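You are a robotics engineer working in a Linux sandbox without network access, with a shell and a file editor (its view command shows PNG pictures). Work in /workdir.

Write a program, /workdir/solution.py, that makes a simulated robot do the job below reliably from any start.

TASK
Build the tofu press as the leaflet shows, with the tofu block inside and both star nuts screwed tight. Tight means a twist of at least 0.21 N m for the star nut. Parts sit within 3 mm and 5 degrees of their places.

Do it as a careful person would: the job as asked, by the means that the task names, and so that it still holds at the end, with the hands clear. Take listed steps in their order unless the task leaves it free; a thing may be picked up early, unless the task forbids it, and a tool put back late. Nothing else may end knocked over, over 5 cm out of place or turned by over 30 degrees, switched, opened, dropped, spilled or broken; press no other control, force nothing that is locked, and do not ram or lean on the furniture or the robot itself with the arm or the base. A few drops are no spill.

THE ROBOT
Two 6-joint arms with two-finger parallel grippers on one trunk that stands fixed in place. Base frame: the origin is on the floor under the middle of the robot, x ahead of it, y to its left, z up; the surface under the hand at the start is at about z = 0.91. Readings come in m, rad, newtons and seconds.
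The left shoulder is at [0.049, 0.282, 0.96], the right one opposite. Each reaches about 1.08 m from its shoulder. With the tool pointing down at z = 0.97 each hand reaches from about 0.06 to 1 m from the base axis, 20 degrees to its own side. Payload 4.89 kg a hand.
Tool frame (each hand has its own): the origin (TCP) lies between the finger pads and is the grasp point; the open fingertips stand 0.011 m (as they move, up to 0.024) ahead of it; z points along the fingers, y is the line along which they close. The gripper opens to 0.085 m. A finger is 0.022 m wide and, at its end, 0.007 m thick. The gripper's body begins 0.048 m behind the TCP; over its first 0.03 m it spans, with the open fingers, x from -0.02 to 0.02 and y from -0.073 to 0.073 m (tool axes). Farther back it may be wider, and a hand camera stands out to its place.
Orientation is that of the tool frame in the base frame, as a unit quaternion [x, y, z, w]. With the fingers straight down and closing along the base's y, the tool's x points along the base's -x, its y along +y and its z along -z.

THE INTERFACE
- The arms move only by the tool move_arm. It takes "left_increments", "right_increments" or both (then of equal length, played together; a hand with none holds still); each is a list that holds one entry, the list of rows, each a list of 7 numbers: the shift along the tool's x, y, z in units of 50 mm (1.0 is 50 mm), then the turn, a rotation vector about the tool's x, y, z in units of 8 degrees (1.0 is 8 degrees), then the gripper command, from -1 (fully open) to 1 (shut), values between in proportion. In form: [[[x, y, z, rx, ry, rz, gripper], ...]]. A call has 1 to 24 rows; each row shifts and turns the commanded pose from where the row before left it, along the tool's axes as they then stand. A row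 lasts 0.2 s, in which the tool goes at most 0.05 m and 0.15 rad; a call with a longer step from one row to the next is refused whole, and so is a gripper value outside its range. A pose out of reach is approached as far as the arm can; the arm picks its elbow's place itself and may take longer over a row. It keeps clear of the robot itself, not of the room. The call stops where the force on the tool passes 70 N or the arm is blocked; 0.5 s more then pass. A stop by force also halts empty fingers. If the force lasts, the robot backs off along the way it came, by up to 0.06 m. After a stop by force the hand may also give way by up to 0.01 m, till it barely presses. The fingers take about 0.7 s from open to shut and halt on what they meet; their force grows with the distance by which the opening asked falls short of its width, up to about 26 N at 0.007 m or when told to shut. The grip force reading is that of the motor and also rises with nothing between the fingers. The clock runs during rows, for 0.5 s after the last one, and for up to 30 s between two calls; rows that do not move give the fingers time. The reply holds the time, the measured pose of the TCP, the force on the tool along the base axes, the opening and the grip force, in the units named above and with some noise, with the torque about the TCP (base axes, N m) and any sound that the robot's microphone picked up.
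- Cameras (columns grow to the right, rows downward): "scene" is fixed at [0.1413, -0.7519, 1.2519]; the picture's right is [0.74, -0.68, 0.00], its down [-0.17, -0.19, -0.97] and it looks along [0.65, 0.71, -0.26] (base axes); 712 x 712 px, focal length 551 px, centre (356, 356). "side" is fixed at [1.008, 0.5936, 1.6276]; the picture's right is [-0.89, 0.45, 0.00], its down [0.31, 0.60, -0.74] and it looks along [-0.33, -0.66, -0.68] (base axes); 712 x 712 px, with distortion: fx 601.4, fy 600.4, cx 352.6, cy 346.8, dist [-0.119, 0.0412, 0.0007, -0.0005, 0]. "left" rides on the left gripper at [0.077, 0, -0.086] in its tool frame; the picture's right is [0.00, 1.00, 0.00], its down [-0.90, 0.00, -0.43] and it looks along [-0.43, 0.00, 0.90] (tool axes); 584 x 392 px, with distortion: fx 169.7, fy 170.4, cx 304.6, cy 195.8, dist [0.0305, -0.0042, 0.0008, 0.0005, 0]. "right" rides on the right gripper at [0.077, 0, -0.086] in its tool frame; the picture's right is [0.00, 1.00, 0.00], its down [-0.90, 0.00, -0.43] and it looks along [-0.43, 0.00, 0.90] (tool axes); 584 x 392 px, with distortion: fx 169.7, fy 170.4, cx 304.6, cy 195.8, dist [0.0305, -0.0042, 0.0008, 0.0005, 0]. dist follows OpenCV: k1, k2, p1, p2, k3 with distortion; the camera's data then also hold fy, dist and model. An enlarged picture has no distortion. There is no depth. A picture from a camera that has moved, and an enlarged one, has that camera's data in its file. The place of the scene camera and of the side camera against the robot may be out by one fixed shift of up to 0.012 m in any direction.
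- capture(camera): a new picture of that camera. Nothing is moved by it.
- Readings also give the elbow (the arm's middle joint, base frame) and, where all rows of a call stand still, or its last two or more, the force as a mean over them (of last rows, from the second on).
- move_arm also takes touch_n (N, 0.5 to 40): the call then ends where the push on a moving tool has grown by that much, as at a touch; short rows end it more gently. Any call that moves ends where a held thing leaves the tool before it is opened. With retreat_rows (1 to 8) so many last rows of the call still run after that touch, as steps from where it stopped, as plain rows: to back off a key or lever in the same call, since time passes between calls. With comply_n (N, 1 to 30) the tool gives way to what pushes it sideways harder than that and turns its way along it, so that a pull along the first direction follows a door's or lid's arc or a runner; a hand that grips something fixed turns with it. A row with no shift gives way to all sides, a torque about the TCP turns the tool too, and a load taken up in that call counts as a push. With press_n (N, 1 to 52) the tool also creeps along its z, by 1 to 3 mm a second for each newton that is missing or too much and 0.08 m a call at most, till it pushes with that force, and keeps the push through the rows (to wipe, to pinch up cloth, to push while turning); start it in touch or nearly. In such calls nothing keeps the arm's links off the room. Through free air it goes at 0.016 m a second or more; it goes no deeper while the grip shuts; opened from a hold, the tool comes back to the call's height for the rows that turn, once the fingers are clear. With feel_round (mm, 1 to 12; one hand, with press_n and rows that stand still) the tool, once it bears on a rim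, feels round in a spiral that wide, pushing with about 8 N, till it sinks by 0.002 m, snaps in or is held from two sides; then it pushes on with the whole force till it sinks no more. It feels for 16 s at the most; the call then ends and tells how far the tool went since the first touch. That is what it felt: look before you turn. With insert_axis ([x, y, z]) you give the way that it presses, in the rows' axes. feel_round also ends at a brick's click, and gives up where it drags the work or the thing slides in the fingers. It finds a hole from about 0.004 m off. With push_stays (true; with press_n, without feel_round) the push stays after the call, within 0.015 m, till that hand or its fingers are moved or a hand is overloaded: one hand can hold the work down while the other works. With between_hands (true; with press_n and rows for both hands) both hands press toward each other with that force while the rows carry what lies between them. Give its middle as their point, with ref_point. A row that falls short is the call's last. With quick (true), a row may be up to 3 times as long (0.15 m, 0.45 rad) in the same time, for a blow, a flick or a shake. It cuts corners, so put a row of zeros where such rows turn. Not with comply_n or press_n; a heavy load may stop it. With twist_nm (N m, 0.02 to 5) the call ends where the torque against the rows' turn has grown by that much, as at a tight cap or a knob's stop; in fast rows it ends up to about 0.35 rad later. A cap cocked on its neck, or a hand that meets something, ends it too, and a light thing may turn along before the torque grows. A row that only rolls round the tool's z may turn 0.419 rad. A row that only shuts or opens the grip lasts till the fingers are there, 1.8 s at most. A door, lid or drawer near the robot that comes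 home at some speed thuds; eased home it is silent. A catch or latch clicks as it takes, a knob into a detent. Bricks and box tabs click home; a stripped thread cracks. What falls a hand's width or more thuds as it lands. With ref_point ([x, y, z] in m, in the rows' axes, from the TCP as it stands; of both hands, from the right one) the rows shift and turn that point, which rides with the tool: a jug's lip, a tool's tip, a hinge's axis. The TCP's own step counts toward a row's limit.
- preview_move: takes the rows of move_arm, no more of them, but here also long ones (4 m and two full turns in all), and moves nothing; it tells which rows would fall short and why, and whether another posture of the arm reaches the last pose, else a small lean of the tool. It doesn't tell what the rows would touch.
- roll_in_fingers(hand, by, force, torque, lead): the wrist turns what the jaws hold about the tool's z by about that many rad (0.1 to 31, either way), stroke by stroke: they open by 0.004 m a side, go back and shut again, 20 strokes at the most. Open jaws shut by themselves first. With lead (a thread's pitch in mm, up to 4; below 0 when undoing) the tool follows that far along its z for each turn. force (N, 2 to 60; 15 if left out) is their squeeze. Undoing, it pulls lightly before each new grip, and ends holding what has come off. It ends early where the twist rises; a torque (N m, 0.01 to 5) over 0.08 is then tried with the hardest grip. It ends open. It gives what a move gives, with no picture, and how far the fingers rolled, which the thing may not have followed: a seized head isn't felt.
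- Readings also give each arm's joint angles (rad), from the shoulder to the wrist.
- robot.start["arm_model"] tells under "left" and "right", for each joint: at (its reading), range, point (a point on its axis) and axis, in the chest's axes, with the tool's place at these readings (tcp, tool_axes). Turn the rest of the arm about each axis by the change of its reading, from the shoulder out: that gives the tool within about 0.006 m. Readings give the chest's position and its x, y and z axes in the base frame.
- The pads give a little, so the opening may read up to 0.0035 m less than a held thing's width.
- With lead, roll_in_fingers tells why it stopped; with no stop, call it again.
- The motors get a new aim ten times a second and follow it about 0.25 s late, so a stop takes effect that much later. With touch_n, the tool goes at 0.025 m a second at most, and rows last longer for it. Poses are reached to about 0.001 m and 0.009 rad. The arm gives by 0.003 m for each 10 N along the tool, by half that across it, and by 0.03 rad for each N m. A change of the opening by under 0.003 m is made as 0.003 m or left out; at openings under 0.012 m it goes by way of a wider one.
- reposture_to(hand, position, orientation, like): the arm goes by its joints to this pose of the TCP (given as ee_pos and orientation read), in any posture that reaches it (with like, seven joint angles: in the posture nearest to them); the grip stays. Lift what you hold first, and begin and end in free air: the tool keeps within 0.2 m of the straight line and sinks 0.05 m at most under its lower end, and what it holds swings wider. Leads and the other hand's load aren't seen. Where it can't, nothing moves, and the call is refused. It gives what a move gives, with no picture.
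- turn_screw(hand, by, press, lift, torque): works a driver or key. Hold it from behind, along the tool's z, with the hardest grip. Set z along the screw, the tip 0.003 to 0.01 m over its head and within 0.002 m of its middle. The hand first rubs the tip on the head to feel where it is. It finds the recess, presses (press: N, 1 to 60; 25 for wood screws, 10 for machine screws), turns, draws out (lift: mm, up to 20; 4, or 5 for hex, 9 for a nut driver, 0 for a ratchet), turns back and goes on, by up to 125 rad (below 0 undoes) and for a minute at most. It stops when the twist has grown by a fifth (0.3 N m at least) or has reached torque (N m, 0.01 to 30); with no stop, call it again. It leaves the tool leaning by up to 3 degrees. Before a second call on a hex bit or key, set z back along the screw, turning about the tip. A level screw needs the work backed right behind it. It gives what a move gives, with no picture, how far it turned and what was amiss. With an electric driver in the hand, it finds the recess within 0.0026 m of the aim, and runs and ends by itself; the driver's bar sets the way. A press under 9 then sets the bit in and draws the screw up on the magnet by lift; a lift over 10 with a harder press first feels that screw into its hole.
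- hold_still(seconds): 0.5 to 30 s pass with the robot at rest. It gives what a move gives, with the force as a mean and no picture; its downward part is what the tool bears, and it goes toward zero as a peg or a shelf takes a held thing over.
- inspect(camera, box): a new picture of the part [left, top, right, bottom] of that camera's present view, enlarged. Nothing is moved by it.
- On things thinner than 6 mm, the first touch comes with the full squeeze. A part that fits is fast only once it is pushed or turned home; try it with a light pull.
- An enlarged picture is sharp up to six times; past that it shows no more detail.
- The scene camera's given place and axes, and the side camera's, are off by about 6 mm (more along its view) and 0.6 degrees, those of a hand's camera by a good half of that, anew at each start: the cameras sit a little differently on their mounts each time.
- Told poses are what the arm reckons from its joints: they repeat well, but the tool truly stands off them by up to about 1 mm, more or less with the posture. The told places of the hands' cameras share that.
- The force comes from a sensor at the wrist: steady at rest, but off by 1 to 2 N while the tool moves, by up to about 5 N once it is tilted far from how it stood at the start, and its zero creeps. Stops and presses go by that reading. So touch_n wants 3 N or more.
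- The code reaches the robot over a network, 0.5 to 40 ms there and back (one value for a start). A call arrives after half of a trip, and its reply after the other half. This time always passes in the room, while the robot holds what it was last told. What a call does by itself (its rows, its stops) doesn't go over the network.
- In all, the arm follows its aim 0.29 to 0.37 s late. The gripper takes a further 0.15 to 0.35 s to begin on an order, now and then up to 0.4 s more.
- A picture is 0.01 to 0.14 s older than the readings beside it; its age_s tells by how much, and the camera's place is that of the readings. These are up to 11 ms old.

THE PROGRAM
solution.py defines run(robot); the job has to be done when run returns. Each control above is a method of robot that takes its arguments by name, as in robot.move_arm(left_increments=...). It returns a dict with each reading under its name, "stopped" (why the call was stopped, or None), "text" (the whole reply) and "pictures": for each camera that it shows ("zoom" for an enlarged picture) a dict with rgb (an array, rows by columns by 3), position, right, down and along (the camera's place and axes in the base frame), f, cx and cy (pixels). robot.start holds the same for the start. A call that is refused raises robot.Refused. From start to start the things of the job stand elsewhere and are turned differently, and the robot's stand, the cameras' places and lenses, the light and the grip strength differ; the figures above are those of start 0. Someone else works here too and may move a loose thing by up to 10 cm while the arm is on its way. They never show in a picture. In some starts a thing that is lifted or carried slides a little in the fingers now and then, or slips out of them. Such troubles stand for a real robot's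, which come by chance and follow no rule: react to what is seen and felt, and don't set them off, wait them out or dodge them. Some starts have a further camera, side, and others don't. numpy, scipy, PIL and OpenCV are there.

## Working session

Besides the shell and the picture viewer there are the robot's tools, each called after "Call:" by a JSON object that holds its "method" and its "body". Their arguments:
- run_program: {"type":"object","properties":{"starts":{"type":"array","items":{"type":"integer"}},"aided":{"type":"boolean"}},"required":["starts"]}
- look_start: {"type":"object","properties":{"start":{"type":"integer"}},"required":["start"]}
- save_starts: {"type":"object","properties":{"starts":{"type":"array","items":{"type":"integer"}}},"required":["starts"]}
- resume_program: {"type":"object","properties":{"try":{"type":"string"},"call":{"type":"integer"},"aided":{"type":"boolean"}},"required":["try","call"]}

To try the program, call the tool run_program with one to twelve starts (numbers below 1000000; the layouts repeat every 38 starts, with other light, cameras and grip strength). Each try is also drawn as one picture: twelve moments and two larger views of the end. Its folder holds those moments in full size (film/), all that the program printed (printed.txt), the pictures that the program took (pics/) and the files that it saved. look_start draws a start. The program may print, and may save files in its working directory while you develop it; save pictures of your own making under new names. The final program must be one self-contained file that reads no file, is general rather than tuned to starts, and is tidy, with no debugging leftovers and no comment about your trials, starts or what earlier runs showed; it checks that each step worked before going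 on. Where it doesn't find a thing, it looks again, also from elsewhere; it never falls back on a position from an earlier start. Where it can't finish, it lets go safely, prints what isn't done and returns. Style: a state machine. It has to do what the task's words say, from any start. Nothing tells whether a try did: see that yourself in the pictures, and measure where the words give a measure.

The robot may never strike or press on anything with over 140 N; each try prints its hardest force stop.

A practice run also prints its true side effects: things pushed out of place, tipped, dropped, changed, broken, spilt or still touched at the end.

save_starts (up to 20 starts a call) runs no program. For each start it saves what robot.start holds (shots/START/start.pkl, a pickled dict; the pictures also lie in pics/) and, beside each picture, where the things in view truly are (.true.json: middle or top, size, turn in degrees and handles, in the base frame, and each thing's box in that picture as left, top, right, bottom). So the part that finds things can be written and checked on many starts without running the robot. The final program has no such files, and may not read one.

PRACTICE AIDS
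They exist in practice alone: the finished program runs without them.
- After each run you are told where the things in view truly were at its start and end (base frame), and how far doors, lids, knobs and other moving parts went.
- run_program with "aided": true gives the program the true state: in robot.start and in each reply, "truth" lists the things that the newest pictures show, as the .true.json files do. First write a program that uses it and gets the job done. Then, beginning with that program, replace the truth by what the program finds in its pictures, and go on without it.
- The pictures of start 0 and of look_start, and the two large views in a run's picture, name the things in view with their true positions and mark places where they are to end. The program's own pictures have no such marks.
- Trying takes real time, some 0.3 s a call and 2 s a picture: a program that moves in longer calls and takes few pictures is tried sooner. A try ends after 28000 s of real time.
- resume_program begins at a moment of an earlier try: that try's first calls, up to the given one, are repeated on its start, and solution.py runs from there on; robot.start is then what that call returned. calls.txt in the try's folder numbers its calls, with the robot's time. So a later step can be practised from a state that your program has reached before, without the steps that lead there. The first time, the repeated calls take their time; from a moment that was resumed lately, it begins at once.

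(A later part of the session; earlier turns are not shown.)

View /workdir/runs/062_start131/film.png

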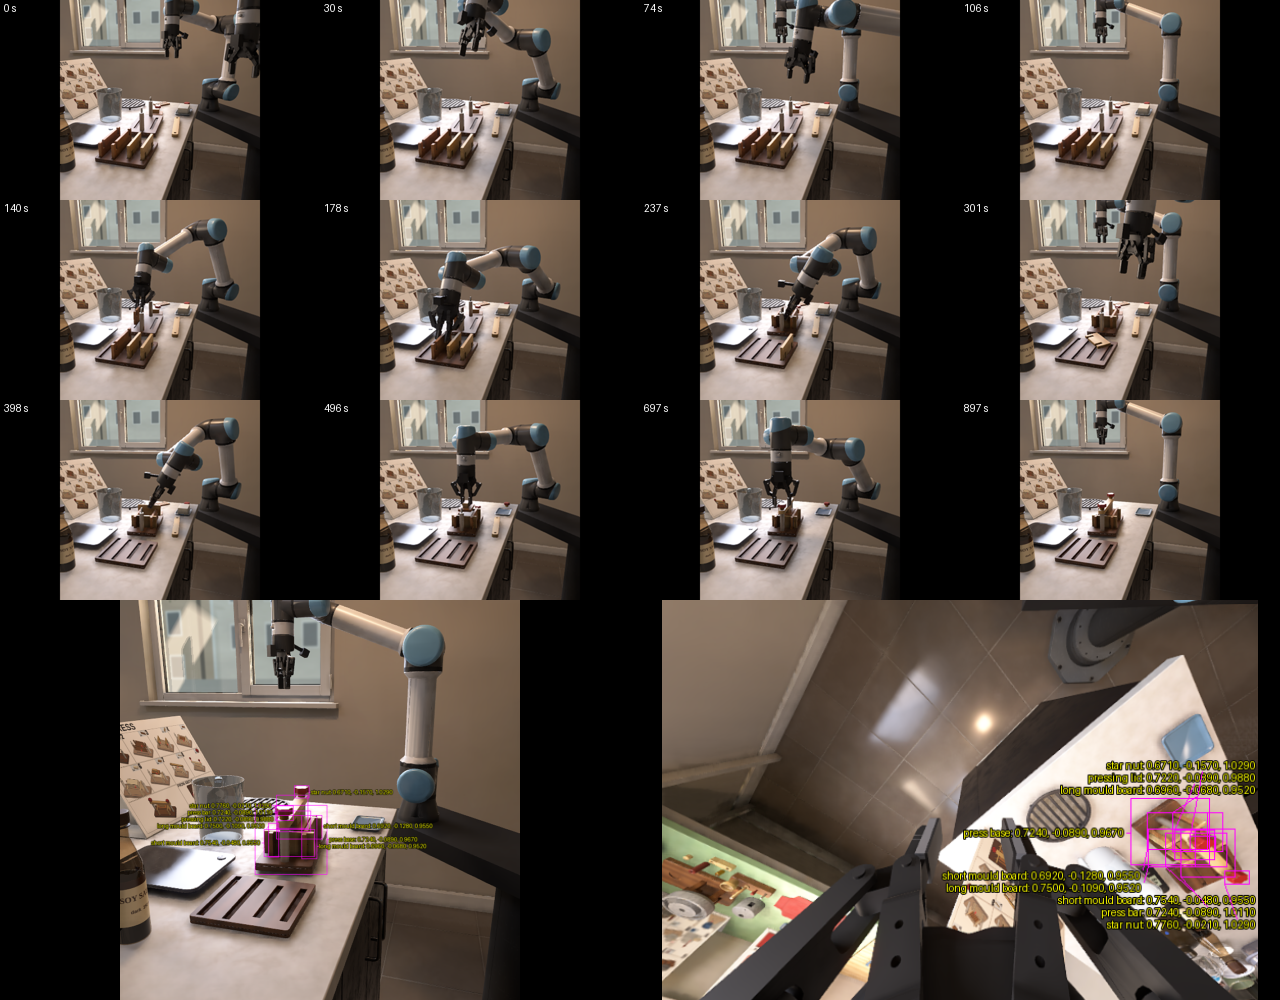

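View /workdir/runs/062_start136/film.png

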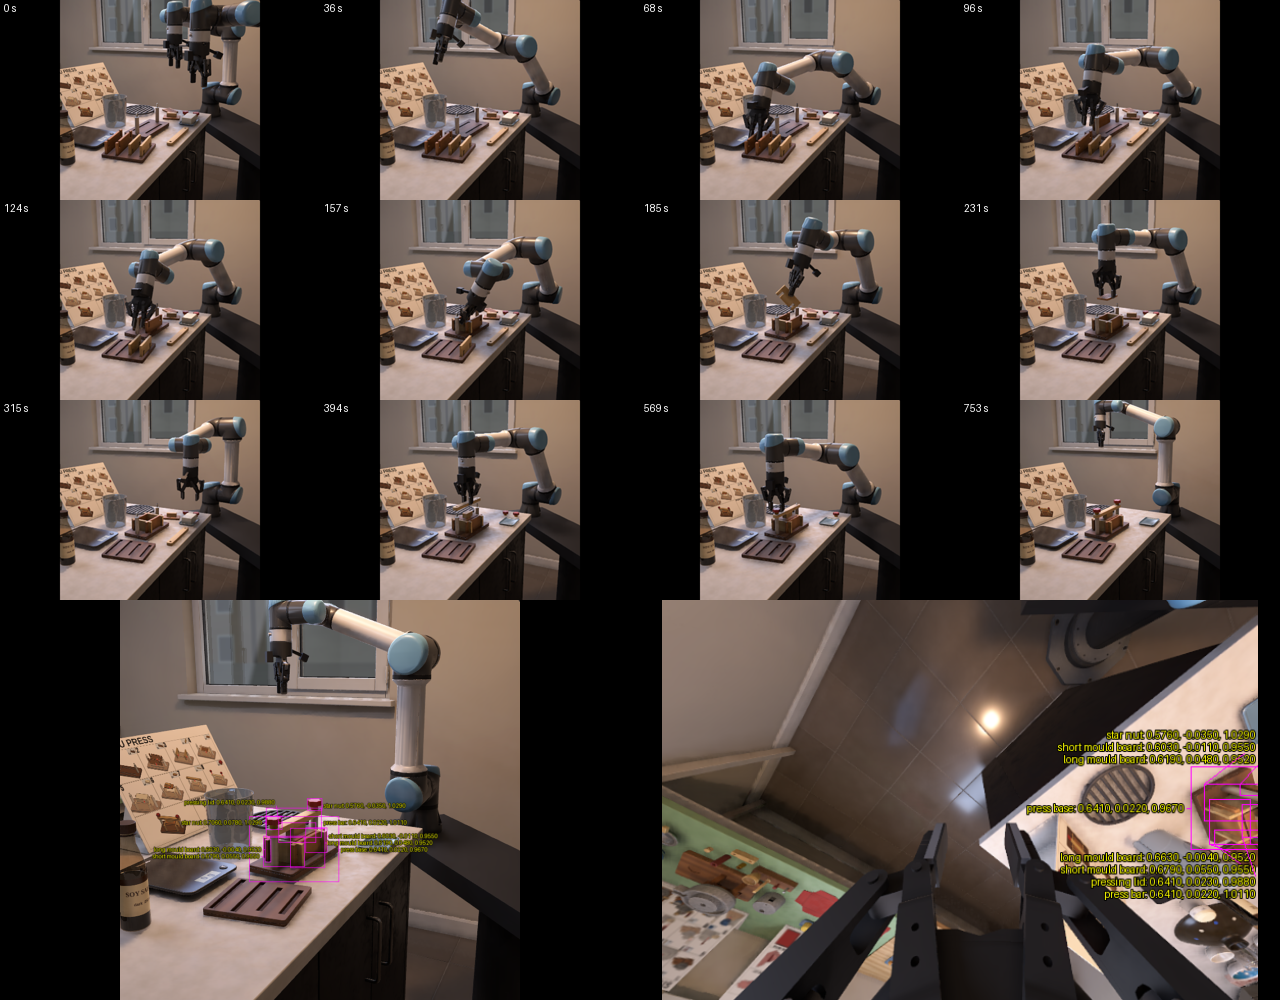

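Call:
{"method": "run_program", "body": {"starts": [142,143,144,145,146,147,148,149,150,151,152,153]}}

```text
start 142: the program ran to its end; ended at 729 s after 277 calls; force stops 0; side effects: none; picture: runs/063_start142/film.png
truly, at the start (base frame, m): press base middle [0.752, 0.156, 0.967], turned -141.0 degrees; long mould board middle [0.918, 0.348, 0.943], turned -137.0 degrees; short mould board middle [0.858, 0.413, 0.94], turned -137.0 degrees; long mould board middle [0.948, 0.316, 0.943], turned -137.0 degrees; short mould board middle [0.888, 0.381, 0.94], turned -137.0 degrees; drain grid middle [0.571, -0.117, 0.914], turned 58.0 degrees; tofu block middle [0.547, 0.081, 0.931], turned -148.0 degrees; pressing lid middle [0.639, 0.014, 0.926], turned -148.0 degrees; press bar middle [0.654, 0.233, 0.917], turned 59.0 degrees; star nut middle [0.418, -0.036, 0.921], turned -93.0 degrees; star nut middle [0.515, -0.046, 0.921], turned 108.0 degrees; tofu dish middle [0.547, 0.081, 0.915], turned -148.0 degrees
truly, at the end (base frame, m): press base middle [0.751, 0.157, 0.967], turned -141.0 degrees; long mould board middle [0.73, 0.184, 0.952], turned -141.0 degrees; short mould board middle [0.712, 0.127, 0.955], turned 129.0 degrees; long mould board middle [0.772, 0.131, 0.952], turned -141.0 degrees; short mould board middle [0.79, 0.19, 0.955], turned 129.0 degrees; drain grid middle [0.751, 0.158, 0.934], turned 39.0 degrees; tofu block middle [0.75, 0.158, 0.955], turned -142.0 degrees; pressing lid middle [0.75, 0.158, 0.988], turned -142.0 degrees; press bar middle [0.751, 0.158, 1.011], turned 39.0 degrees; star nut middle [0.684, 0.103, 1.029], turned -5.0 degrees; star nut middle [0.818, 0.211, 1.029],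 turned 178.0 degrees
truly, parts that move: kitchen scale tare button slides from 0 (shut) to 2 (open) mm: -0 at the start, -0 to -0 on the way, -0 at the end
The press is built.

start 143: the program ran to its end; ended at 738 s after 280 calls; force stops 0; side effects: none; picture: runs/063_start143/film.png
truly, at the start (base frame, m): press base middle [0.722, 0.091, 0.967], turned -134.0 degrees; long mould board middle [0.937, 0.252, 0.943], turned -141.0 degrees; short mould board middle [0.882, 0.321, 0.94], turned -141.0 degrees; long mould board middle [0.965, 0.218, 0.943], turned -141.0 degrees; short mould board middle [0.91, 0.287, 0.94], turned -141.0 degrees; drain grid middle [0.557, -0.179, 0.914], turned -167.0 degrees; tofu block middle [0.527, 0.017, 0.931], turned -141.0 degrees; pressing lid middle [0.632, -0.078, 0.926], turned -89.0 degrees; press bar middle [0.667, 0.176, 0.917], turned -139.0 degrees; star nut middle [0.475, -0.138, 0.921], turned -52.0 degrees; star nut middle [0.402, -0.071, 0.921], turned 141.0 degrees; tofu dish middle [0.527, 0.017, 0.915], turned -141.0 degrees
truly, at the end (base frame, m): press base middle [0.722, 0.091, 0.967], turned -134.0 degrees; long mould board middle [0.697, 0.114, 0.952], turned -134.0 degrees; short mould board middle [0.687, 0.055, 0.955], turned 136.0 degrees; long mould board middle [0.747, 0.067, 0.952], turned -134.0 degrees; short mould board middle [0.757, 0.127, 0.955], turned 136.0 degrees; drain grid middle [0.722, 0.091, 0.934], turned -135.0 degrees; tofu block middle [0.722, 0.091, 0.955], turned -134.0 degrees; pressing lid middle [0.722, 0.091, 0.988], turned -134.0 degrees; press bar middle [0.722, 0.09, 1.011], turned -134.0 degrees; star nut middle [0.782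, 0.153, 1.029], turned 2.0 degrees; star nut middle [0.663, 0.029, 1.029], turned 179.0 degrees
truly, parts that move: kitchen scale tare button slides from 0 (shut) to 2 (open) mm: -0 at the start, -0 to -0 on the way, -0 at the end
The press is built.

start 144: the program ran to its end; ended at 818 s after 315 calls; force stops 0; side effects: none; picture: runs/063_start144/film.png
truly, at the start (base frame, m): press base middle [0.705, -0.107, 0.967], turned -130.0 degrees; long mould board middle [0.894, 0.097, 0.943], turned -120.0 degrees; short mould board middle [0.818, 0.141, 0.94], turned -120.0 degrees; long mould board middle [0.932, 0.075, 0.943], turned -120.0 degrees; short mould board middle [0.856, 0.119, 0.94], turned -120.0 degrees; drain grid middle [0.526, -0.35, 0.914], turned -76.0 degrees; tofu block middle [0.512, -0.184, 0.931], turned -146.0 degrees; pressing lid middle [0.606, -0.266, 0.926], turned 99.0 degrees; press bar middle [0.638, 0.016, 0.917], turned -145.0 degrees; star nut middle [0.436, -0.3, 0.921], turned -152.0 degrees; star nut middle [0.41, -0.225, 0.921], turned 170.0 degrees; tofu dish middle [0.512, -0.184, 0.915], turned -146.0 degrees; trivet middle [0.672, -0.431, 0.919], turned -135.0 degrees; measuring jug middle [0.834, -0.269, 0.982], turned -105.0 degrees
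truly, at the end (base frame, m): press base middle [0.703, -0.106, 0.967], turned -130.0 degrees; long mould board middle [0.677, -0.083, 0.952], turned -130.0 degrees; short mould board middle [0.67, -0.144, 0.955], turned -41.0 degrees; long mould board middle [0.729, -0.128, 0.952], turned -130.0 degrees; short mould board middle [0.736, -0.067, 0.955], turned 139.0 degrees; drain grid middle [0.703, -0.105, 0.934], turned -131.0 degrees; tofu block middle [0.703, -0.105, 0.955], turned -130.0 degrees; pressing lid middle [0.703, -0.105, 0.988], turned 49.0 degrees; press bar middle [0.703, -0.105, 1.011], turned -130.0 degrees; star nut middle [0.759, -0.04, 1.029], turned -113.0 degrees; star nut middle [0.648, -0.172, 1.029], turned -113.0 degrees
truly, parts that move: kitchen scale tare button slides from 0 (shut) to 2 (open) mm: -0 at the start, -0 to -0 on the way, -0 at the end
carry: stopped in row 15 (right hand): the held thing left the tool; the commanded pose is now the measured one
The press is built.

start 145: the program ran to its end; ended at 789 s after 283 calls; force stops 0; side effects: none; picture: runs/063_start145/film.png
truly, at the start (base frame, m): press base middle [0.636, -0.051, 0.967], turned -134.0 degrees; long mould board middle [0.804, 0.145, 0.943], turned -147.0 degrees; short mould board middle [0.757, 0.219, 0.94], turned -147.0 degrees; long mould board middle [0.828, 0.109, 0.943], turned -147.0 degrees; short mould board middle [0.781, 0.182, 0.94], turned -147.0 degrees; drain grid middle [0.468, -0.251, 0.914], turned -133.0 degrees; tofu block middle [0.408, -0.101, 0.931], turned -144.0 degrees; pressing lid middle [0.539, -0.192, 0.926], turned 129.0 degrees; press bar middle [0.56, 0.07, 0.917], turned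 -129.0 degrees; star nut middle [0.443, -0.342, 0.921], turned 60.0 degrees; star nut middle [0.369, -0.214, 0.921], turned 60.0 degrees; tofu dish middle [0.408, -0.101, 0.915], turned -144.0 degrees; trivet middle [0.601, -0.361, 0.919], turned -135.0 degrees; board rack middle [0.792, 0.164, 0.916], turned -147.0 degrees; measuring jug middle [0.764, -0.198, 0.982], turned -105.0 degrees
truly, at the end (base frame, m): press base middle [0.635, -0.052, 0.967], turned -134.0 degrees; long mould board middle [0.61, -0.028, 0.952], turned -134.0 degrees; short mould board middle [0.6, -0.088, 0.955], turned 137.0 degrees; long mould board middle [0.659, -0.075, 0.952], turned -134.0 degrees; short mould board middle [0.669, -0.015, 0.955], turned 137.0 degrees; drain grid middle [0.635, -0.052, 0.934], turned -133.0 degrees; tofu block middle [0.635, -0.051, 0.955], turned -133.0 degrees; pressing lid middle [0.634, -0.051, 0.988], turned -133.0 degrees; press bar middle [0.634, -0.052, 1.011], turned -134.0 degrees; star nut middle [0.694, 0.011, 1.029], turned 124.0 degrees; star nut middle [0.576, -0.114, 1.029], turned 127.0 degrees
truly, parts that move: kitchen scale tare button slides from 0 (shut) to 2 (open) mm: -0 at the start, -0 to -0 on the way, -0 at the end
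fetch: the drain grid is not where it was
The press is built.

start 146: the program ran to its end; ended at 734 s after 280 calls; force stops 0; side effects: none; picture: runs/063_start146/film.png
truly, at the start (base frame, m): press base middle [0.713, 0.048, 0.967], turned -135.0 degrees; long mould board middle [0.86, 0.222, 0.943], turned -139.0 degrees; short mould board middle [0.801, 0.288, 0.94], turned -139.0 degrees; long mould board middle [0.889, 0.189, 0.943], turned -139.0 degrees; short mould board middle [0.831, 0.255, 0.94], turned -139.0 degrees; drain grid middle [0.522, -0.219, 0.914], turned 61.0 degrees; tofu block middle [0.49, -0.031, 0.931], turned -134.0 degrees; pressing lid middle [0.577, -0.081, 0.926], turned -124.0 degrees; press bar middle [0.624, 0.107, 0.917], turned -139.0 degrees; star nut middle [0.476, -0.157, 0.921], turned 54.0 degrees; star nut middle [0.384, -0.134, 0.921], turned -104.0 degrees; tofu dish middle [0.49, -0.031, 0.915], turned -134.0 degrees; trivet middle [0.672, -0.29, 0.919], turned -135.0 degrees; measuring jug middle [0.834, -0.127, 0.982], turned -105.0 degrees; board rack middle [0.845, 0.238, 0.916], turned -139.0 degrees
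truly, at the end (base frame, m): press base middle [0.712, 0.048, 0.967], turned -136.0 degrees; long mould board middle [0.688, 0.073, 0.952], turned -136.0 degrees; short mould board middle [0.676, 0.013, 0.955], turned 134.0 degrees; long mould board middle [0.735, 0.024, 0.952], turned -136.0 degrees; short mould board middle [0.748, 0.083, 0.955], turned 134.0 degrees; drain grid middle [0.712, 0.048, 0.934], turned 44.0 degrees; tofu block middle [0.712, 0.047, 0.955], turned -136.0 degrees; pressing lid middle [0.712, 0.049, 0.988], turned -136.0 degrees; press bar middle [0.712, 0.048, 1.011], turned -136.0 degrees; star nut middle [0.774, 0.108, 1.029], turned 124.0 degrees; star nut middle [0.65, -0.012, 1.029], turned -60.0 degrees
truly, parts that move: kitchen scale tare button slides from 0 (shut) to 2 (open) mm: -0 at the start, -0 to -0 on the way, -0 at the end
The press is built.

start 147: the program ran to its end; ended at 1043 s after 351 calls; force stops 0; side effects: none; picture: runs/063_start147/film.png
truly, at the start (base frame, m): press base middle [0.608, -0.014, 0.967], turned 46.0 degrees; long mould board middle [0.755, 0.133, 0.943], turned -134.0 degrees; short mould board middle [0.691, 0.194, 0.94], turned -134.0 degrees; long mould board middle [0.787, 0.103, 0.943], turned -134.0 degrees; short mould board middle [0.723, 0.164, 0.94], turned -134.0 degrees; drain grid middle [0.391, -0.248, 0.914], turned -151.0 degrees; tofu block middle [0.395, -0.04, 0.931], turned -131.0 degrees; pressing lid middle [0.462, -0.141, 0.926], turned -37.0 degrees; press bar middle [0.515, 0.108, 0.917], turned -135.0 degrees; star nut middle [0.357, -0.146, 0.921], turned 142.0 degrees; star nut middle [0.291, -0.166, 0.921], turned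 150.0 degrees; measuring jug middle [0.728, -0.163, 0.982], turned -105.0 degrees; trivet middle [0.566, -0.325, 0.919], turned -135.0 degrees; tofu dish middle [0.395, -0.04, 0.915], turned -131.0 degrees; press leaflet middle [0.803, -0.423, 1.043], turned -135.0 degrees; kitchen scale tare button middle [0.777, 0.008, 0.929], slid to -0.0 (shut 0.0, open 0.002)
truly, at the end (base frame, m): press base middle [0.608, -0.013, 0.967], turned 46.0 degrees; long mould board middle [0.583, 0.011, 0.952], turned -134.0 degrees; short mould board middle [0.573, -0.048, 0.955], turned 136.0 degrees; long mould board middle [0.633, -0.036, 0.952], turned -134.0 degrees; short mould board middle [0.643, 0.024, 0.955], turned 136.0 degrees; drain grid middle [0.608, -0.012, 0.934], turned 46.0 degrees; tofu block middle [0.609, -0.011, 0.955], turned -134.0 degrees; pressing lid middle [0.607, -0.012, 0.988], turned -134.0 degrees; press bar middle [0.608, -0.013, 1.011], turned -134.0 degrees; star nut middle [0.668, 0.049, 1.029], turned -175.0 degrees; star nut middle [0.548, -0.075, 1.029], turned -172.0 degrees
truly, parts that move: kitchen scale tare button slides from 0 (shut) to 2 (open) mm: -0 at the start, -0 to -0 on the way, -0 at the end; dial turns from 0 (shut) to 355 (open) degrees: 0 at the start, 0 to 0 on the way, 0 at the end
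fetch: the drain grid is not where it was
carry: stopped in row 11 (right hand): the held thing left the tool; the commanded pose is now the measured one
carry: stopped in row 7 (right hand): the held thing left the tool; the commanded pose is now the measured one
The press is built.

start 148: the program ran to its end; ended at 884 s after 307 calls; force stops 0; side effects: none; picture: runs/063_start148/film.png
truly, at the start (base frame, m): press base middle [0.701, -0.093, 0.967], turned -133.0 degrees; long mould board middle [0.883, 0.076, 0.943], turned -138.0 degrees; short mould board middle [0.825, 0.142, 0.94], turned -138.0 degrees; long mould board middle [0.912, 0.043, 0.943], turned -138.0 degrees; short mould board middle [0.854, 0.109, 0.94], turned -138.0 degrees; drain grid middle [0.506, -0.368, 0.914], turned -124.0 degrees; tofu block middle [0.521, -0.179, 0.931], turned -152.0 degrees; pressing lid middle [0.607, -0.245, 0.926], turned -147.0 degrees; press bar middle [0.637, 0.009, 0.917], turned -126.0 degrees; star nut middle [0.376, -0.271, 0.921], turned 8.0 degrees; star nut middle [0.427, -0.306, 0.921], turned -121.0 degrees; tofu dish middle [0.521, -0.179, 0.915], turned -152.0 degrees; trivet middle [0.672, -0.431, 0.919], turned -135.0 degrees; measuring jug middle [0.834, -0.269, 0.982], turned -105.0 degrees
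truly, at the end (base frame, m): press base middle [0.7, -0.091, 0.967], turned -133.0 degrees; long mould board middle [0.675, -0.067, 0.952], turned -133.0 degrees; short mould board middle [0.665, -0.127, 0.955], turned 137.0 degrees; long mould board middle [0.725, -0.114, 0.952], turned -133.0 degrees; short mould board middle [0.734, -0.054, 0.955], turned 137.0 degrees; drain grid middle [0.7, -0.09, 0.934], turned -133.0 degrees; tofu block middle [0.7, -0.09, 0.955], turned -133.0 degrees; pressing lid middle [0.7, -0.091, 0.988], turned -133.0 degrees; press bar middle [0.7, -0.09, 1.011], turned -133.0 degrees; star nut middle [0.641, -0.154, 1.029], turned 68.0 degrees; star nut middle [0.759, -0.028, 1.029], turned -56.0 degrees
truly, parts that move: kitchen scale tare button slides from 0 (shut) to 2 (open) mm: -0 at the start, -0 to -0 on the way, -0 at the end
fetch: stopped in row 4 (right hand): the held thing left the tool; the commanded pose is now the measured one
carry: stopped in row 7 (right hand): the held thing left the tool; the commanded pose is now the measured one
The press is built.

start 149: the program ran to its end; ended at 710 s after 278 calls; force stops 0; side effects: none; picture: runs/063_start149/film.png
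truly, at the start (base frame, m): press base middle [0.745, 0.088, 0.967], turned -131.0 degrees; long mould board middle [0.92, 0.257, 0.943], turned -137.0 degrees; short mould board middle [0.86, 0.322, 0.94], turned -137.0 degrees; long mould board middle [0.95, 0.225, 0.943], turned -137.0 degrees; short mould board middle [0.89, 0.289, 0.94], turned -137.0 degrees; drain grid middle [0.526, -0.183, 0.914], turned 139.0 degrees; tofu block middle [0.508, -0.029, 0.931], turned -128.0 degrees; pressing lid middle [0.636, -0.051, 0.926], turned -151.0 degrees; press bar middle [0.676, 0.192, 0.917], turned 58.0 degrees; star nut middle [0.392, -0.073, 0.921], turned -13.0 degrees; star nut middle [0.588, -0.146, 0.921], turned 148.0 degrees; tofu dish middle [0.508, -0.029, 0.915], turned -128.0 degrees; trivet middle [0.707, -0.254, 0.919], turned -135.0 degrees
truly, at the end (base frame, m): press base middle [0.744, 0.088, 0.967], turned -130.0 degrees; long mould board middle [0.718, 0.11, 0.952], turned -130.0 degrees; short mould board middle [0.711, 0.049, 0.955], turned 140.0 degrees; long mould board middle [0.77, 0.066, 0.952], turned -130.0 degrees; short mould board middle [0.776, 0.126, 0.955], turned 140.0 degrees; drain grid middle [0.744, 0.088, 0.934], turned -130.0 degrees; tofu block middle [0.744, 0.088, 0.955], turned -130.0 degrees; pressing lid middle [0.744, 0.088, 0.988], turned -130.0 degrees; press bar middle [0.744, 0.088, 1.011], turned 50.0 degrees; star nut middle [0.689, 0.022, 1.029], turned 66.0 degrees; star nut middle [0.8, 0.154, 1.029], turned -111.0 degrees
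truly, parts that move: kitchen scale tare button slides from 0 (shut) to 2 (open) mm: -0 at the start, -0 to -0 on the way, -0 at the end
The press is built.

start 150: the program ran to its end; ended at 729 s after 271 calls; force stops 0; side effects: none; picture: runs/063_start150/film.png
truly, at the start (base frame, m): press base middle [0.769, 0.062, 0.967], turned -134.0 degrees; long mould board middle [0.914, 0.22, 0.943], turned -135.0 degrees; short mould board middle [0.851, 0.282, 0.94], turned -135.0 degrees; long mould board middle [0.945, 0.189, 0.943], turned -135.0 degrees; short mould board middle [0.883, 0.251, 0.94], turned -135.0 degrees; drain grid middle [0.56, -0.2, 0.914], turned -10.0 degrees; tofu block middle [0.594, -0.042, 0.931], turned -142.0 degrees; pressing lid middle [0.682, -0.143, 0.926], turned -123.0 degrees; press bar middle [0.69, 0.157, 0.917], turned -137.0 degrees; star nut middle [0.472, -0.15, 0.921], turned -31.0 degrees; star nut middle [0.488, -0.088, 0.921], turned -139.0 degrees; tofu dish middle [0.594, -0.042, 0.915], turned -142.0 degrees; trivet middle [0.742, -0.29, 0.919], turned -135.0 degrees; measuring jug middle [0.905, -0.127, 0.982], turned -105.0 degrees
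truly, at the end (base frame, m): press base middle [0.769, 0.062, 0.967], turned -134.0 degrees; long mould board middle [0.744, 0.085, 0.952], turned -134.0 degrees; short mould board middle [0.733, 0.026, 0.955], turned 136.0 degrees; long mould board middle [0.793, 0.038, 0.952], turned -134.0 degrees; short mould board middle [0.803, 0.098, 0.955], turned 136.0 degrees; drain grid middle [0.769, 0.061, 0.934], turned 46.0 degrees; tofu block middle [0.769, 0.061, 0.955], turned -134.0 degrees; pressing lid middle [0.768, 0.062, 0.988], turned -134.0 degrees; press bar middle [0.768, 0.062, 1.011], turned -134.0 degrees; star nut middle [0.709, 0.0, 1.029], turned 65.0 degrees; star nut middle [0.828, 0.124, 1.029], turned -54.0 degrees
truly, parts that move: kitchen scale tare button slides from 0 (shut) to 2 (open) mm: -0 at the start, -0 to -0 on the way, -0 at the end
The press is built.

start 151: the program ran to its end; ended at 810 s after 311 calls; force stops 0; side effects: none; picture: runs/063_start151/film.png
truly, at the start (base frame, m): press base middle [0.748, -0.075, 0.967], turned -132.0 degrees; long mould board middle [0.925, 0.153, 0.943], turned -113.0 degrees; short mould board middle [0.844, 0.187, 0.94], turned -113.0 degrees; long mould board middle [0.965, 0.135, 0.943], turned -113.0 degrees; short mould board middle [0.884, 0.17, 0.94], turned -113.0 degrees; drain grid middle [0.535, -0.345, 0.914], turned -75.0 degrees; tofu block middle [0.528, -0.134, 0.931], turned -129.0 degrees; pressing lid middle [0.618, -0.243, 0.926], turned 180.0 degrees; press bar middle [0.64, 0.017, 0.917], turned -143.0 degrees; star nut middle [0.434, -0.191, 0.921], turned -100.0 degrees; star nut middle [0.476, -0.242, 0.921], turned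 101.0 degrees; tofu dish middle [0.528, -0.134, 0.915], turned -129.0 degrees
truly, at the end (base frame, m): press base middle [0.738, -0.08, 0.967], turned -133.0 degrees; long mould board middle [0.763, -0.103, 0.952], turned -133.0 degrees; short mould board middle [0.704, -0.116, 0.955], turned 137.0 degrees; long mould board middle [0.713, -0.057, 0.952], turned -133.0 degrees; short mould board middle [0.773, -0.043, 0.955], turned 137.0 degrees; drain grid middle [0.739, -0.08, 0.934], turned -134.0 degrees; tofu block middle [0.739, -0.08, 0.955], turned -133.0 degrees; pressing lid middle [0.74, -0.08, 0.988], turned -133.0 degrees; press bar middle [0.737, -0.081, 1.011], turned -133.0 degrees; star nut middle [0.679, -0.143, 1.029], turned -54.0 degrees; star nut middle [0.797, -0.018, 1.029], turned -174.0 degrees
truly, parts that move: kitchen scale tare button slides from 0 (shut) to 2 (open) mm: -0 at the start, -0 to -0 on the way, -0 at the end; dial turns from 0 (shut) to 355 (open) degrees: 0 at the start, 0 to 0 on the way, 0 at the end
fetch: stopped in row 4 (left hand): the held thing left the tool; the commanded pose is now the measured one
The press is built.

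start 152: the program ran to its end; ended at 835 s after 305 calls; force stops 0; side effects: none; picture: runs/063_start152/film.png
truly, at the start (base frame, m): press base middle [0.752, -0.055, 0.967], turned -142.0 degrees; long mould board middle [0.916, 0.116, 0.943], turned -143.0 degrees; short mould board middle [0.863, 0.186, 0.94], turned -143.0 degrees; long mould board middle [0.942, 0.081, 0.943], turned -143.0 degrees; short mould board middle [0.89, 0.151, 0.94], turned -143.0 degrees; drain grid middle [0.546, -0.325, 0.914], turned -71.0 degrees; tofu block middle [0.534, -0.16, 0.931], turned -112.0 degrees; pressing lid middle [0.628, -0.234, 0.926], turned 133.0 degrees; press bar middle [0.634, 0.017, 0.917], turned -130.0 degrees; star nut middle [0.464, -0.27, 0.921], turned -90.0 degrees; star nut middle [0.393, -0.21, 0.921], turned 48.0 degrees; tofu dish middle [0.534, -0.16, 0.915], turned -112.0 degrees; trivet middle [0.707, -0.396, 0.919], turned -135.0 degrees
truly, at the end (base frame, m): press base middle [0.743, -0.069, 0.967], turned -142.0 degrees; long mould board middle [0.723, -0.042, 0.952], turned -142.0 degrees; short mould board middle [0.704, -0.099, 0.955], turned 128.0 degrees; long mould board middle [0.765, -0.095, 0.952], turned -142.0 degrees; short mould board middle [0.784, -0.038, 0.955], turned 128.0 degrees; drain grid middle [0.743, -0.069, 0.934], turned 38.0 degrees; tofu block middle [0.745, -0.068, 0.955], turned -142.0 degrees; pressing lid middle [0.745, -0.068, 0.988], turned -142.0 degrees; press bar middle [0.744, -0.069, 1.011], turned -142.0 degrees; star nut middle [0.811, -0.016, 1.029], turned -4.0 degrees; star nut middle [0.676, -0.122, 1.029], turned 117.0 degrees
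truly, parts that move: kitchen scale tare button slides from 0 (shut) to 2 (open) mm: -0 at the start, -0 to -0 on the way, -0 at the end
check: the press is not where it was
The press is built.

start 153: the program ran to its end; ended at 698 s after 276 calls; force stops 0; side effects: none; picture: runs/063_start153/film.png
truly, at the start (base frame, m): press base middle [0.69, 0.046, 0.967], turned -140.0 degrees; long mould board middle [0.846, 0.215, 0.943], turned -153.0 degrees; short mould board middle [0.806, 0.294, 0.94], turned -153.0 degrees; long mould board middle [0.865, 0.176, 0.943], turned -153.0 degrees; short mould board middle [0.826, 0.254, 0.94], turned -153.0 degrees; drain grid middle [0.436, -0.17, 0.914], turned -174.0 degrees; tofu block middle [0.489, -0.037, 0.931], turned -120.0 degrees; pressing lid middle [0.606, -0.131, 0.926], turned 58.0 degrees; press bar middle [0.603, 0.106, 0.917], turned -134.0 degrees; star nut middle [0.367, -0.106, 0.921], turned 61.0 degrees; star nut middle [0.549, -0.207, 0.921], turned -153.0 degrees; tofu dish middle [0.489, -0.037, 0.915], turned -120.0 degrees; trivet middle [0.672, -0.29, 0.919], turned -135.0 degrees; measuring jug middle [0.834, -0.127, 0.982], turned -105.0 degrees; board rack middle [0.836, 0.235, 0.916], turned -153.0 degrees
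truly, at the end (base frame, m): press base middle [0.689, 0.048, 0.967], turned -140.0 degrees; long mould board middle [0.668, 0.075, 0.952], turned -140.0 degrees; short mould board middle [0.65, 0.016, 0.955], turned 130.0 degrees; long mould board middle [0.711, 0.023, 0.952], turned -140.0 degrees; short mould board middle [0.728, 0.082, 0.955], turned 130.0 degrees; drain grid middle [0.689, 0.048, 0.934], turned -140.0 degrees; tofu block middle [0.689, 0.049, 0.955], turned -140.0 degrees; pressing lid middle [0.689, 0.049, 0.988], turned 40.0 degrees; press bar middle [0.69, 0.049, 1.011], turned -140.0 degrees; star nut middle [0.624, -0.007, 1.029], turned 118.0 degrees; star nut middle [0.755, 0.104, 1.029], turned -63.0 degrees
truly, parts that move: kitchen scale tare button slides from 0 (shut) to 2 (open) mm: -0 at the start, -0 to -0 on the way, -0 at the end
The press is built.
```

View /workdir/runs/063_start152/film.png

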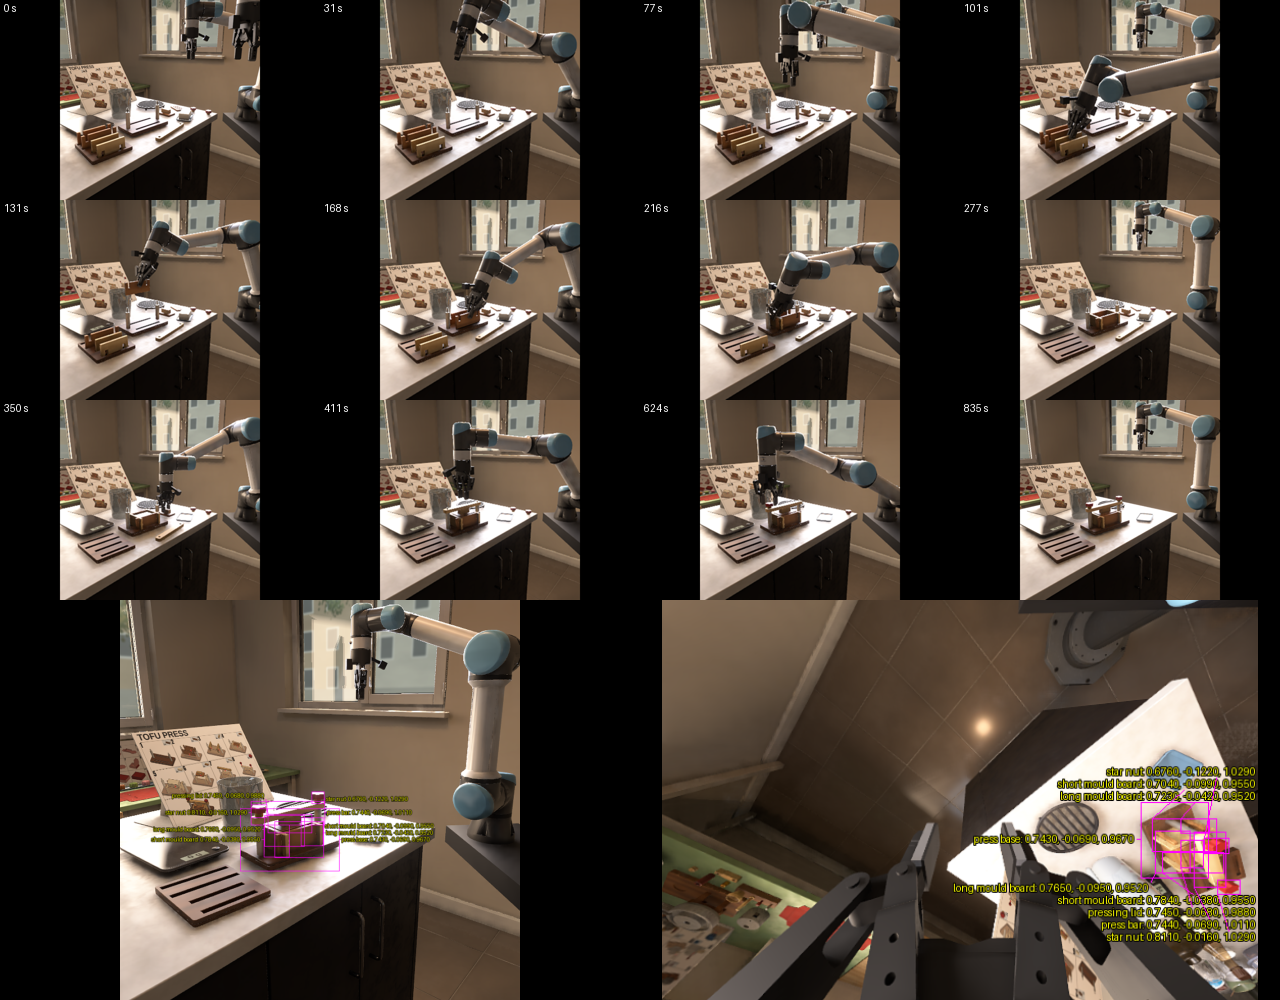

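View /workdir/runs/063_start147/film.png

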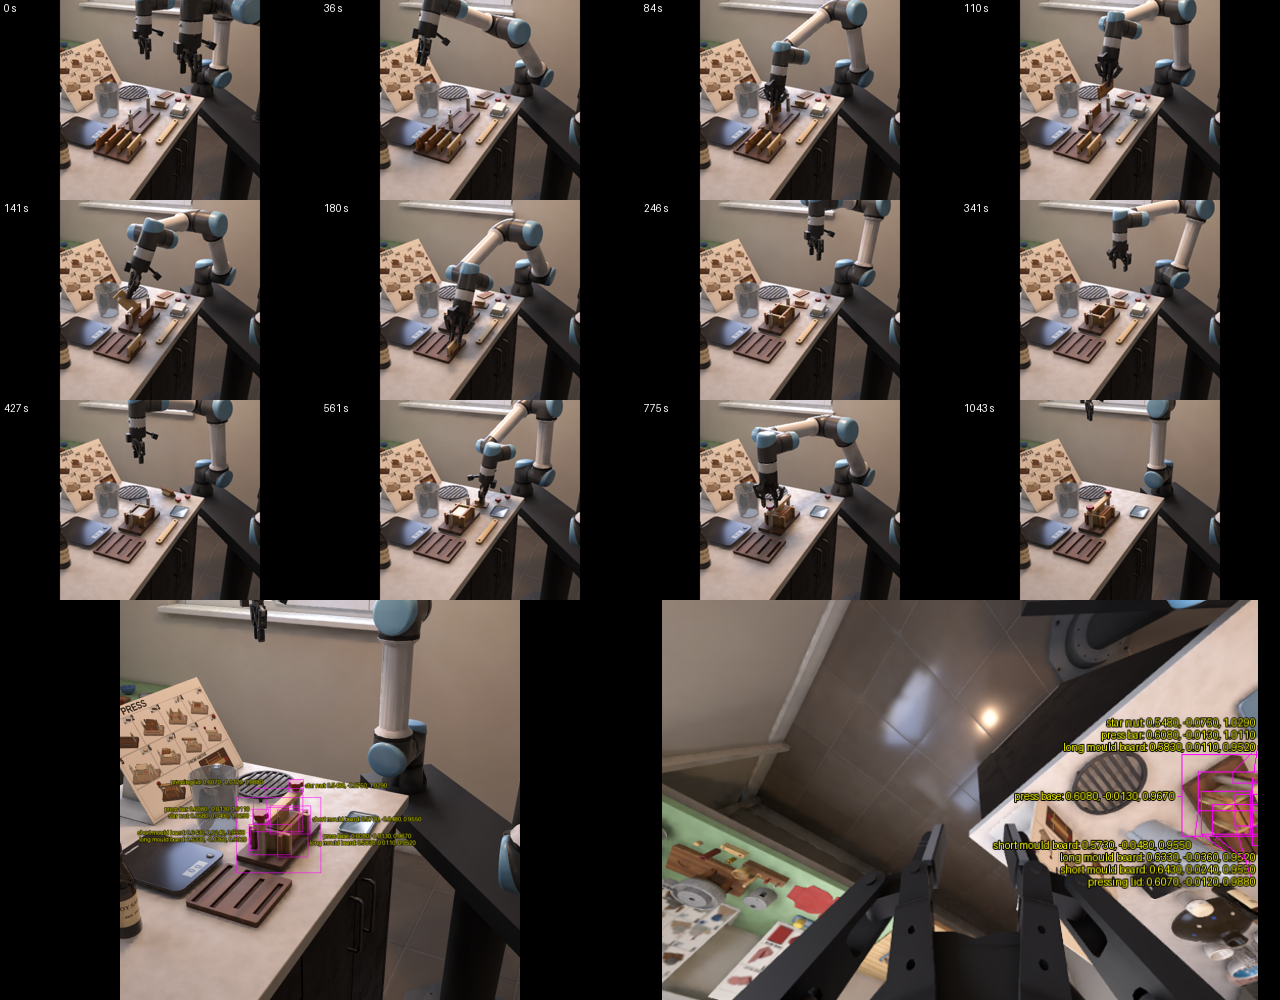

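```bash
cd /workdir && cat dev/zs.py | head -30; awk '{printf "%s:%s:%s ", $1,$2,substr($4,1,4)}' runs/063_start152/calls.txt | cut -c1-5000
```

```text
"""zs.py RUN call call ... : sheet of the zoom pictures of those calls."""
import sys,glob,cv2,numpy as np,json
d=glob.glob(f'/workdir/runs/{sys.argv[1]}*')[0]
calls=[int(l.split()[0]) for l in open(d+'/calls.txt') if 'inspect' in l]
files=sorted(glob.glob(d+'/pics/*zoom.png'),key=lambda f:int(f.split('/')[-1].split('_')[0]))
print(len(calls),len(files))
ims=[]
for c in map(int,sys.argv[2:]):
    f=files[calls.index(c)]; im=cv2.imread(f); cv2.putText(im,str(c),(5,25),0,.8,(0,255,0),2); ims.append(im)
H=max(i.shape[0] for i in ims); rows=[]
for k in range(0,len(ims),2): rows.append(np.hstack([np.pad(i,((0,H-i.shape[0]),(0,4),(0,0))) for i in ims[k:k+2]]))
W=max(r.shape[1] for r in rows); cv2.imwrite('/workdir/viz/m.png',np.vstack([np.pad(r,((0,4),(0,W-r.shape[1]),(0,0))) for r in rows]))
1:3.7:move 2:7.2:move 3:7.2:insp 4:10.8:move 5:10.8:insp 6:15.3:move 7:15.3:insp 8:20.8:move 9:23.2:move 10:23.2:insp 11:30.7:move 12:30.7:insp 13:47.9:move 14:47.9:insp 15:62.1:move 16:67.4:move 17:67.4:insp 18:71.9:move 19:71.9:insp 20:77.4:move 21:79.8:move 22:79.8:insp 23:88.9:move 24:92.1:move 25:92.1:insp 26:93.3:move 27:95.8:move 28:97.0:move 29:100.9:move 30:102.1:move 31:104.2:move 32:104.2:insp 33:110.0:move 34:111.2:move 35:117.5:move 36:119.0:move 37:119.0:insp 38:120.2:move 39:123.0:move 40:124.5:move 41:126.1:move 42:127.6:move 43:131.4:move 44:131.5:insp 45:131.5:insp 46:135.2:move 47:136.8:move 48:136.8:insp 49:136.8:insp 50:138.5:move 51:139.5:move 52:141.8:move 53:141.8:insp 54:141.8:insp 55:143.6:move 56:145.3:move 57:145.3:insp 58:145.3:insp 59:149.9:move 60:149.9:insp 61:151.2:move 62:154.0:move 63:155.3:move 64:156.9:move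 65:158.4:move 66:162.3:move 67:162.3:insp 68:162.3:insp 69:165.0:move 70:166.7:move 71:166.7:insp 72:166.7:insp 73:168.4:move 74:169.4:move 75:171.9:move 76:171.9:insp 77:171.9:insp 78:173.8:move 79:175.4:move 80:175.4:insp 81:175.4:insp 82:180.1:move 83:180.1:insp 84:181.2:move 85:183.7:move 86:185.1:move 87:186.8:move 88:188.2:move 89:193.7:move 90:198.7:move 91:198.7:insp 92:198.8:insp 93:201.1:move 94:202.8:move 95:202.8:insp 96:202.8:insp 97:204.5:move 98:205.5:move 99:211.0:move 100:214.0:move 101:214.0:insp 102:214.1:insp 103:216.4:move 104:218.1:move 105:218.1:insp 106:218.1:insp 107:224.2:move 108:225.0:move 109:230.9:move 110:232.2:move 111:232.2:insp 112:233.4:move 113:235.8:move 114:237.3:move 115:238.9:move 116:240.4:move 117:245.8:move 118:250.9:move 119:250.9:insp 120:250.9:insp 121:253.3:move 122:255.0:move 123:255.0:insp 124:255.0:insp 125:256.7:move 126:257.8:move 127:263.2:move 128:266.3:move 129:266.3:insp 130:266.3:insp 131:268.2:move 132:269.8:move 133:269.8:insp 134:269.9:insp 135:276.1:move 136:277.4:move 137:282.4:move 138:282.4:insp 139:283.4:move 140:285.1:move 141:287.4:move 142:289.0:move 143:289.9:move 144:295.3:move 145:296.4:move 146:296.4:insp 147:296.4:insp 148:298.9:move 149:300.5:move 150:300.6:insp 151:300.6:insp 152:303.0:move 153:303.1:insp 154:303.1:insp 155:304.9:move 156:306.5:move 157:306.6:insp 158:306.6:insp 159:312.6:move 160:314.9:move 161:314.9:insp 162:315.9:move 163:318.1:move 164:318.1:insp 165:320.0:move 166:321.2:move 167:322.9:move 168:322.9:insp 169:323.9:move 170:328.3:move 171:328.4:insp 172:328.4:insp 173:330.8:move 174:332.4:move 175:332.4:insp 176:332.4:insp 177:336.3:move 178:336.3:insp 179:336.3:insp 180:338.1:move 181:339.8:move 182:339.8:insp 183:339.8:insp 184:345.9:move 185:347.0:move 186:347.0:insp 187:347.9:move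 188:350.0:move 189:351.4:move 190:353.1:move 191:354.0:move 192:359.3:move 193:359.3:insp 194:359.4:insp 195:361.9:move 196:363.6:move 197:363.6:insp 198:363.6:insp 199:367.1:move 200:367.1:insp 201:367.1:insp 202:369.1:move 203:370.8:move 204:370.8:insp 205:370.8:insp 206:375.6:move 207:375.6:insp 208:376.5:move 209:378.4:move 210:379.8:move 211:381.5:move 212:382.4:move 213:386.2:move 214:386.2:insp 215:386.2:insp 216:388.6:move 217:390.3:move 218:390.3:insp 219:390.3:insp 220:392.3:move 221:396.4:move 222:396.4:insp 223:396.4:insp 224:398.5:move 225:400.2:move 226:400.2:insp 227:400.2:insp 228:408.7:move 229:411.3:move 230:411.3:insp 231:412.6:move 232:414.4:move 233:415.9:move 234:417.3:move 235:419.1:move 236:420.8:move 237:422.8:move 238:422.8:insp 239:427.9:move 240:427.9:insp 241:428.8:move 242:430.9:move 243:432.3:move 244:434.0:move 245:434.8:move 246:440.3:move 247:441.4:move 248:441.4:insp 249:441.4:insp 250:443.6:move 251:445.2:move 252:445.2:insp 253:445.2:insp 254:447.1:move 255:448.2:move 256:450.4:move 257:518.2:roll 258:585.8:roll 259:623.6:roll 260:625.0:move 261:626.9:move 262:627.7:move 263:628.6:move 264:629.4:move 265:630.3:move 266:631.1:move 267:633.2:move 268:635.3:move 269:635.3:insp 270:635.3:insp 271:636.9:move 272:639.1:move 273:642.0:move 274:642.0:insp 275:653.2:insp 276:653.2:insp 277:662.0:move 278:662.0:insp 279:663.0:move 280:665.0:move 281:666.5:move 282:668.1:move 283:669.0:move 284:674.1:move 285:674.1:insp 286:674.1:insp 287:676.4:move 288:678.0:move 289:678.0:insp 290:678.1:insp 291:681.0:move 292:746.2:roll 293:818.4:roll 294:820.5:move 295:822.4:move 296:823.2:move 297:824.1:move 298:824.9:move 299:825.8:move 300:826.6:move 301:828.3:move 302:830.1:move 303:830.2:insp 304:830.2:insp 305:835.2:move 
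```

```bash
cd /workdir && python dev/zs.py 063_start152 252 269 253 270 && python -c "
import cv2; im=cv2.imread('viz/m.png'); print(im.shape); cv2.imwrite('viz/m2.png', cv2.resize(im,None,fx=0.75,fy=0.75,interpolation=cv2.INTER_AREA))"
```

```text
104 104
(1432, 1432, 3)
```

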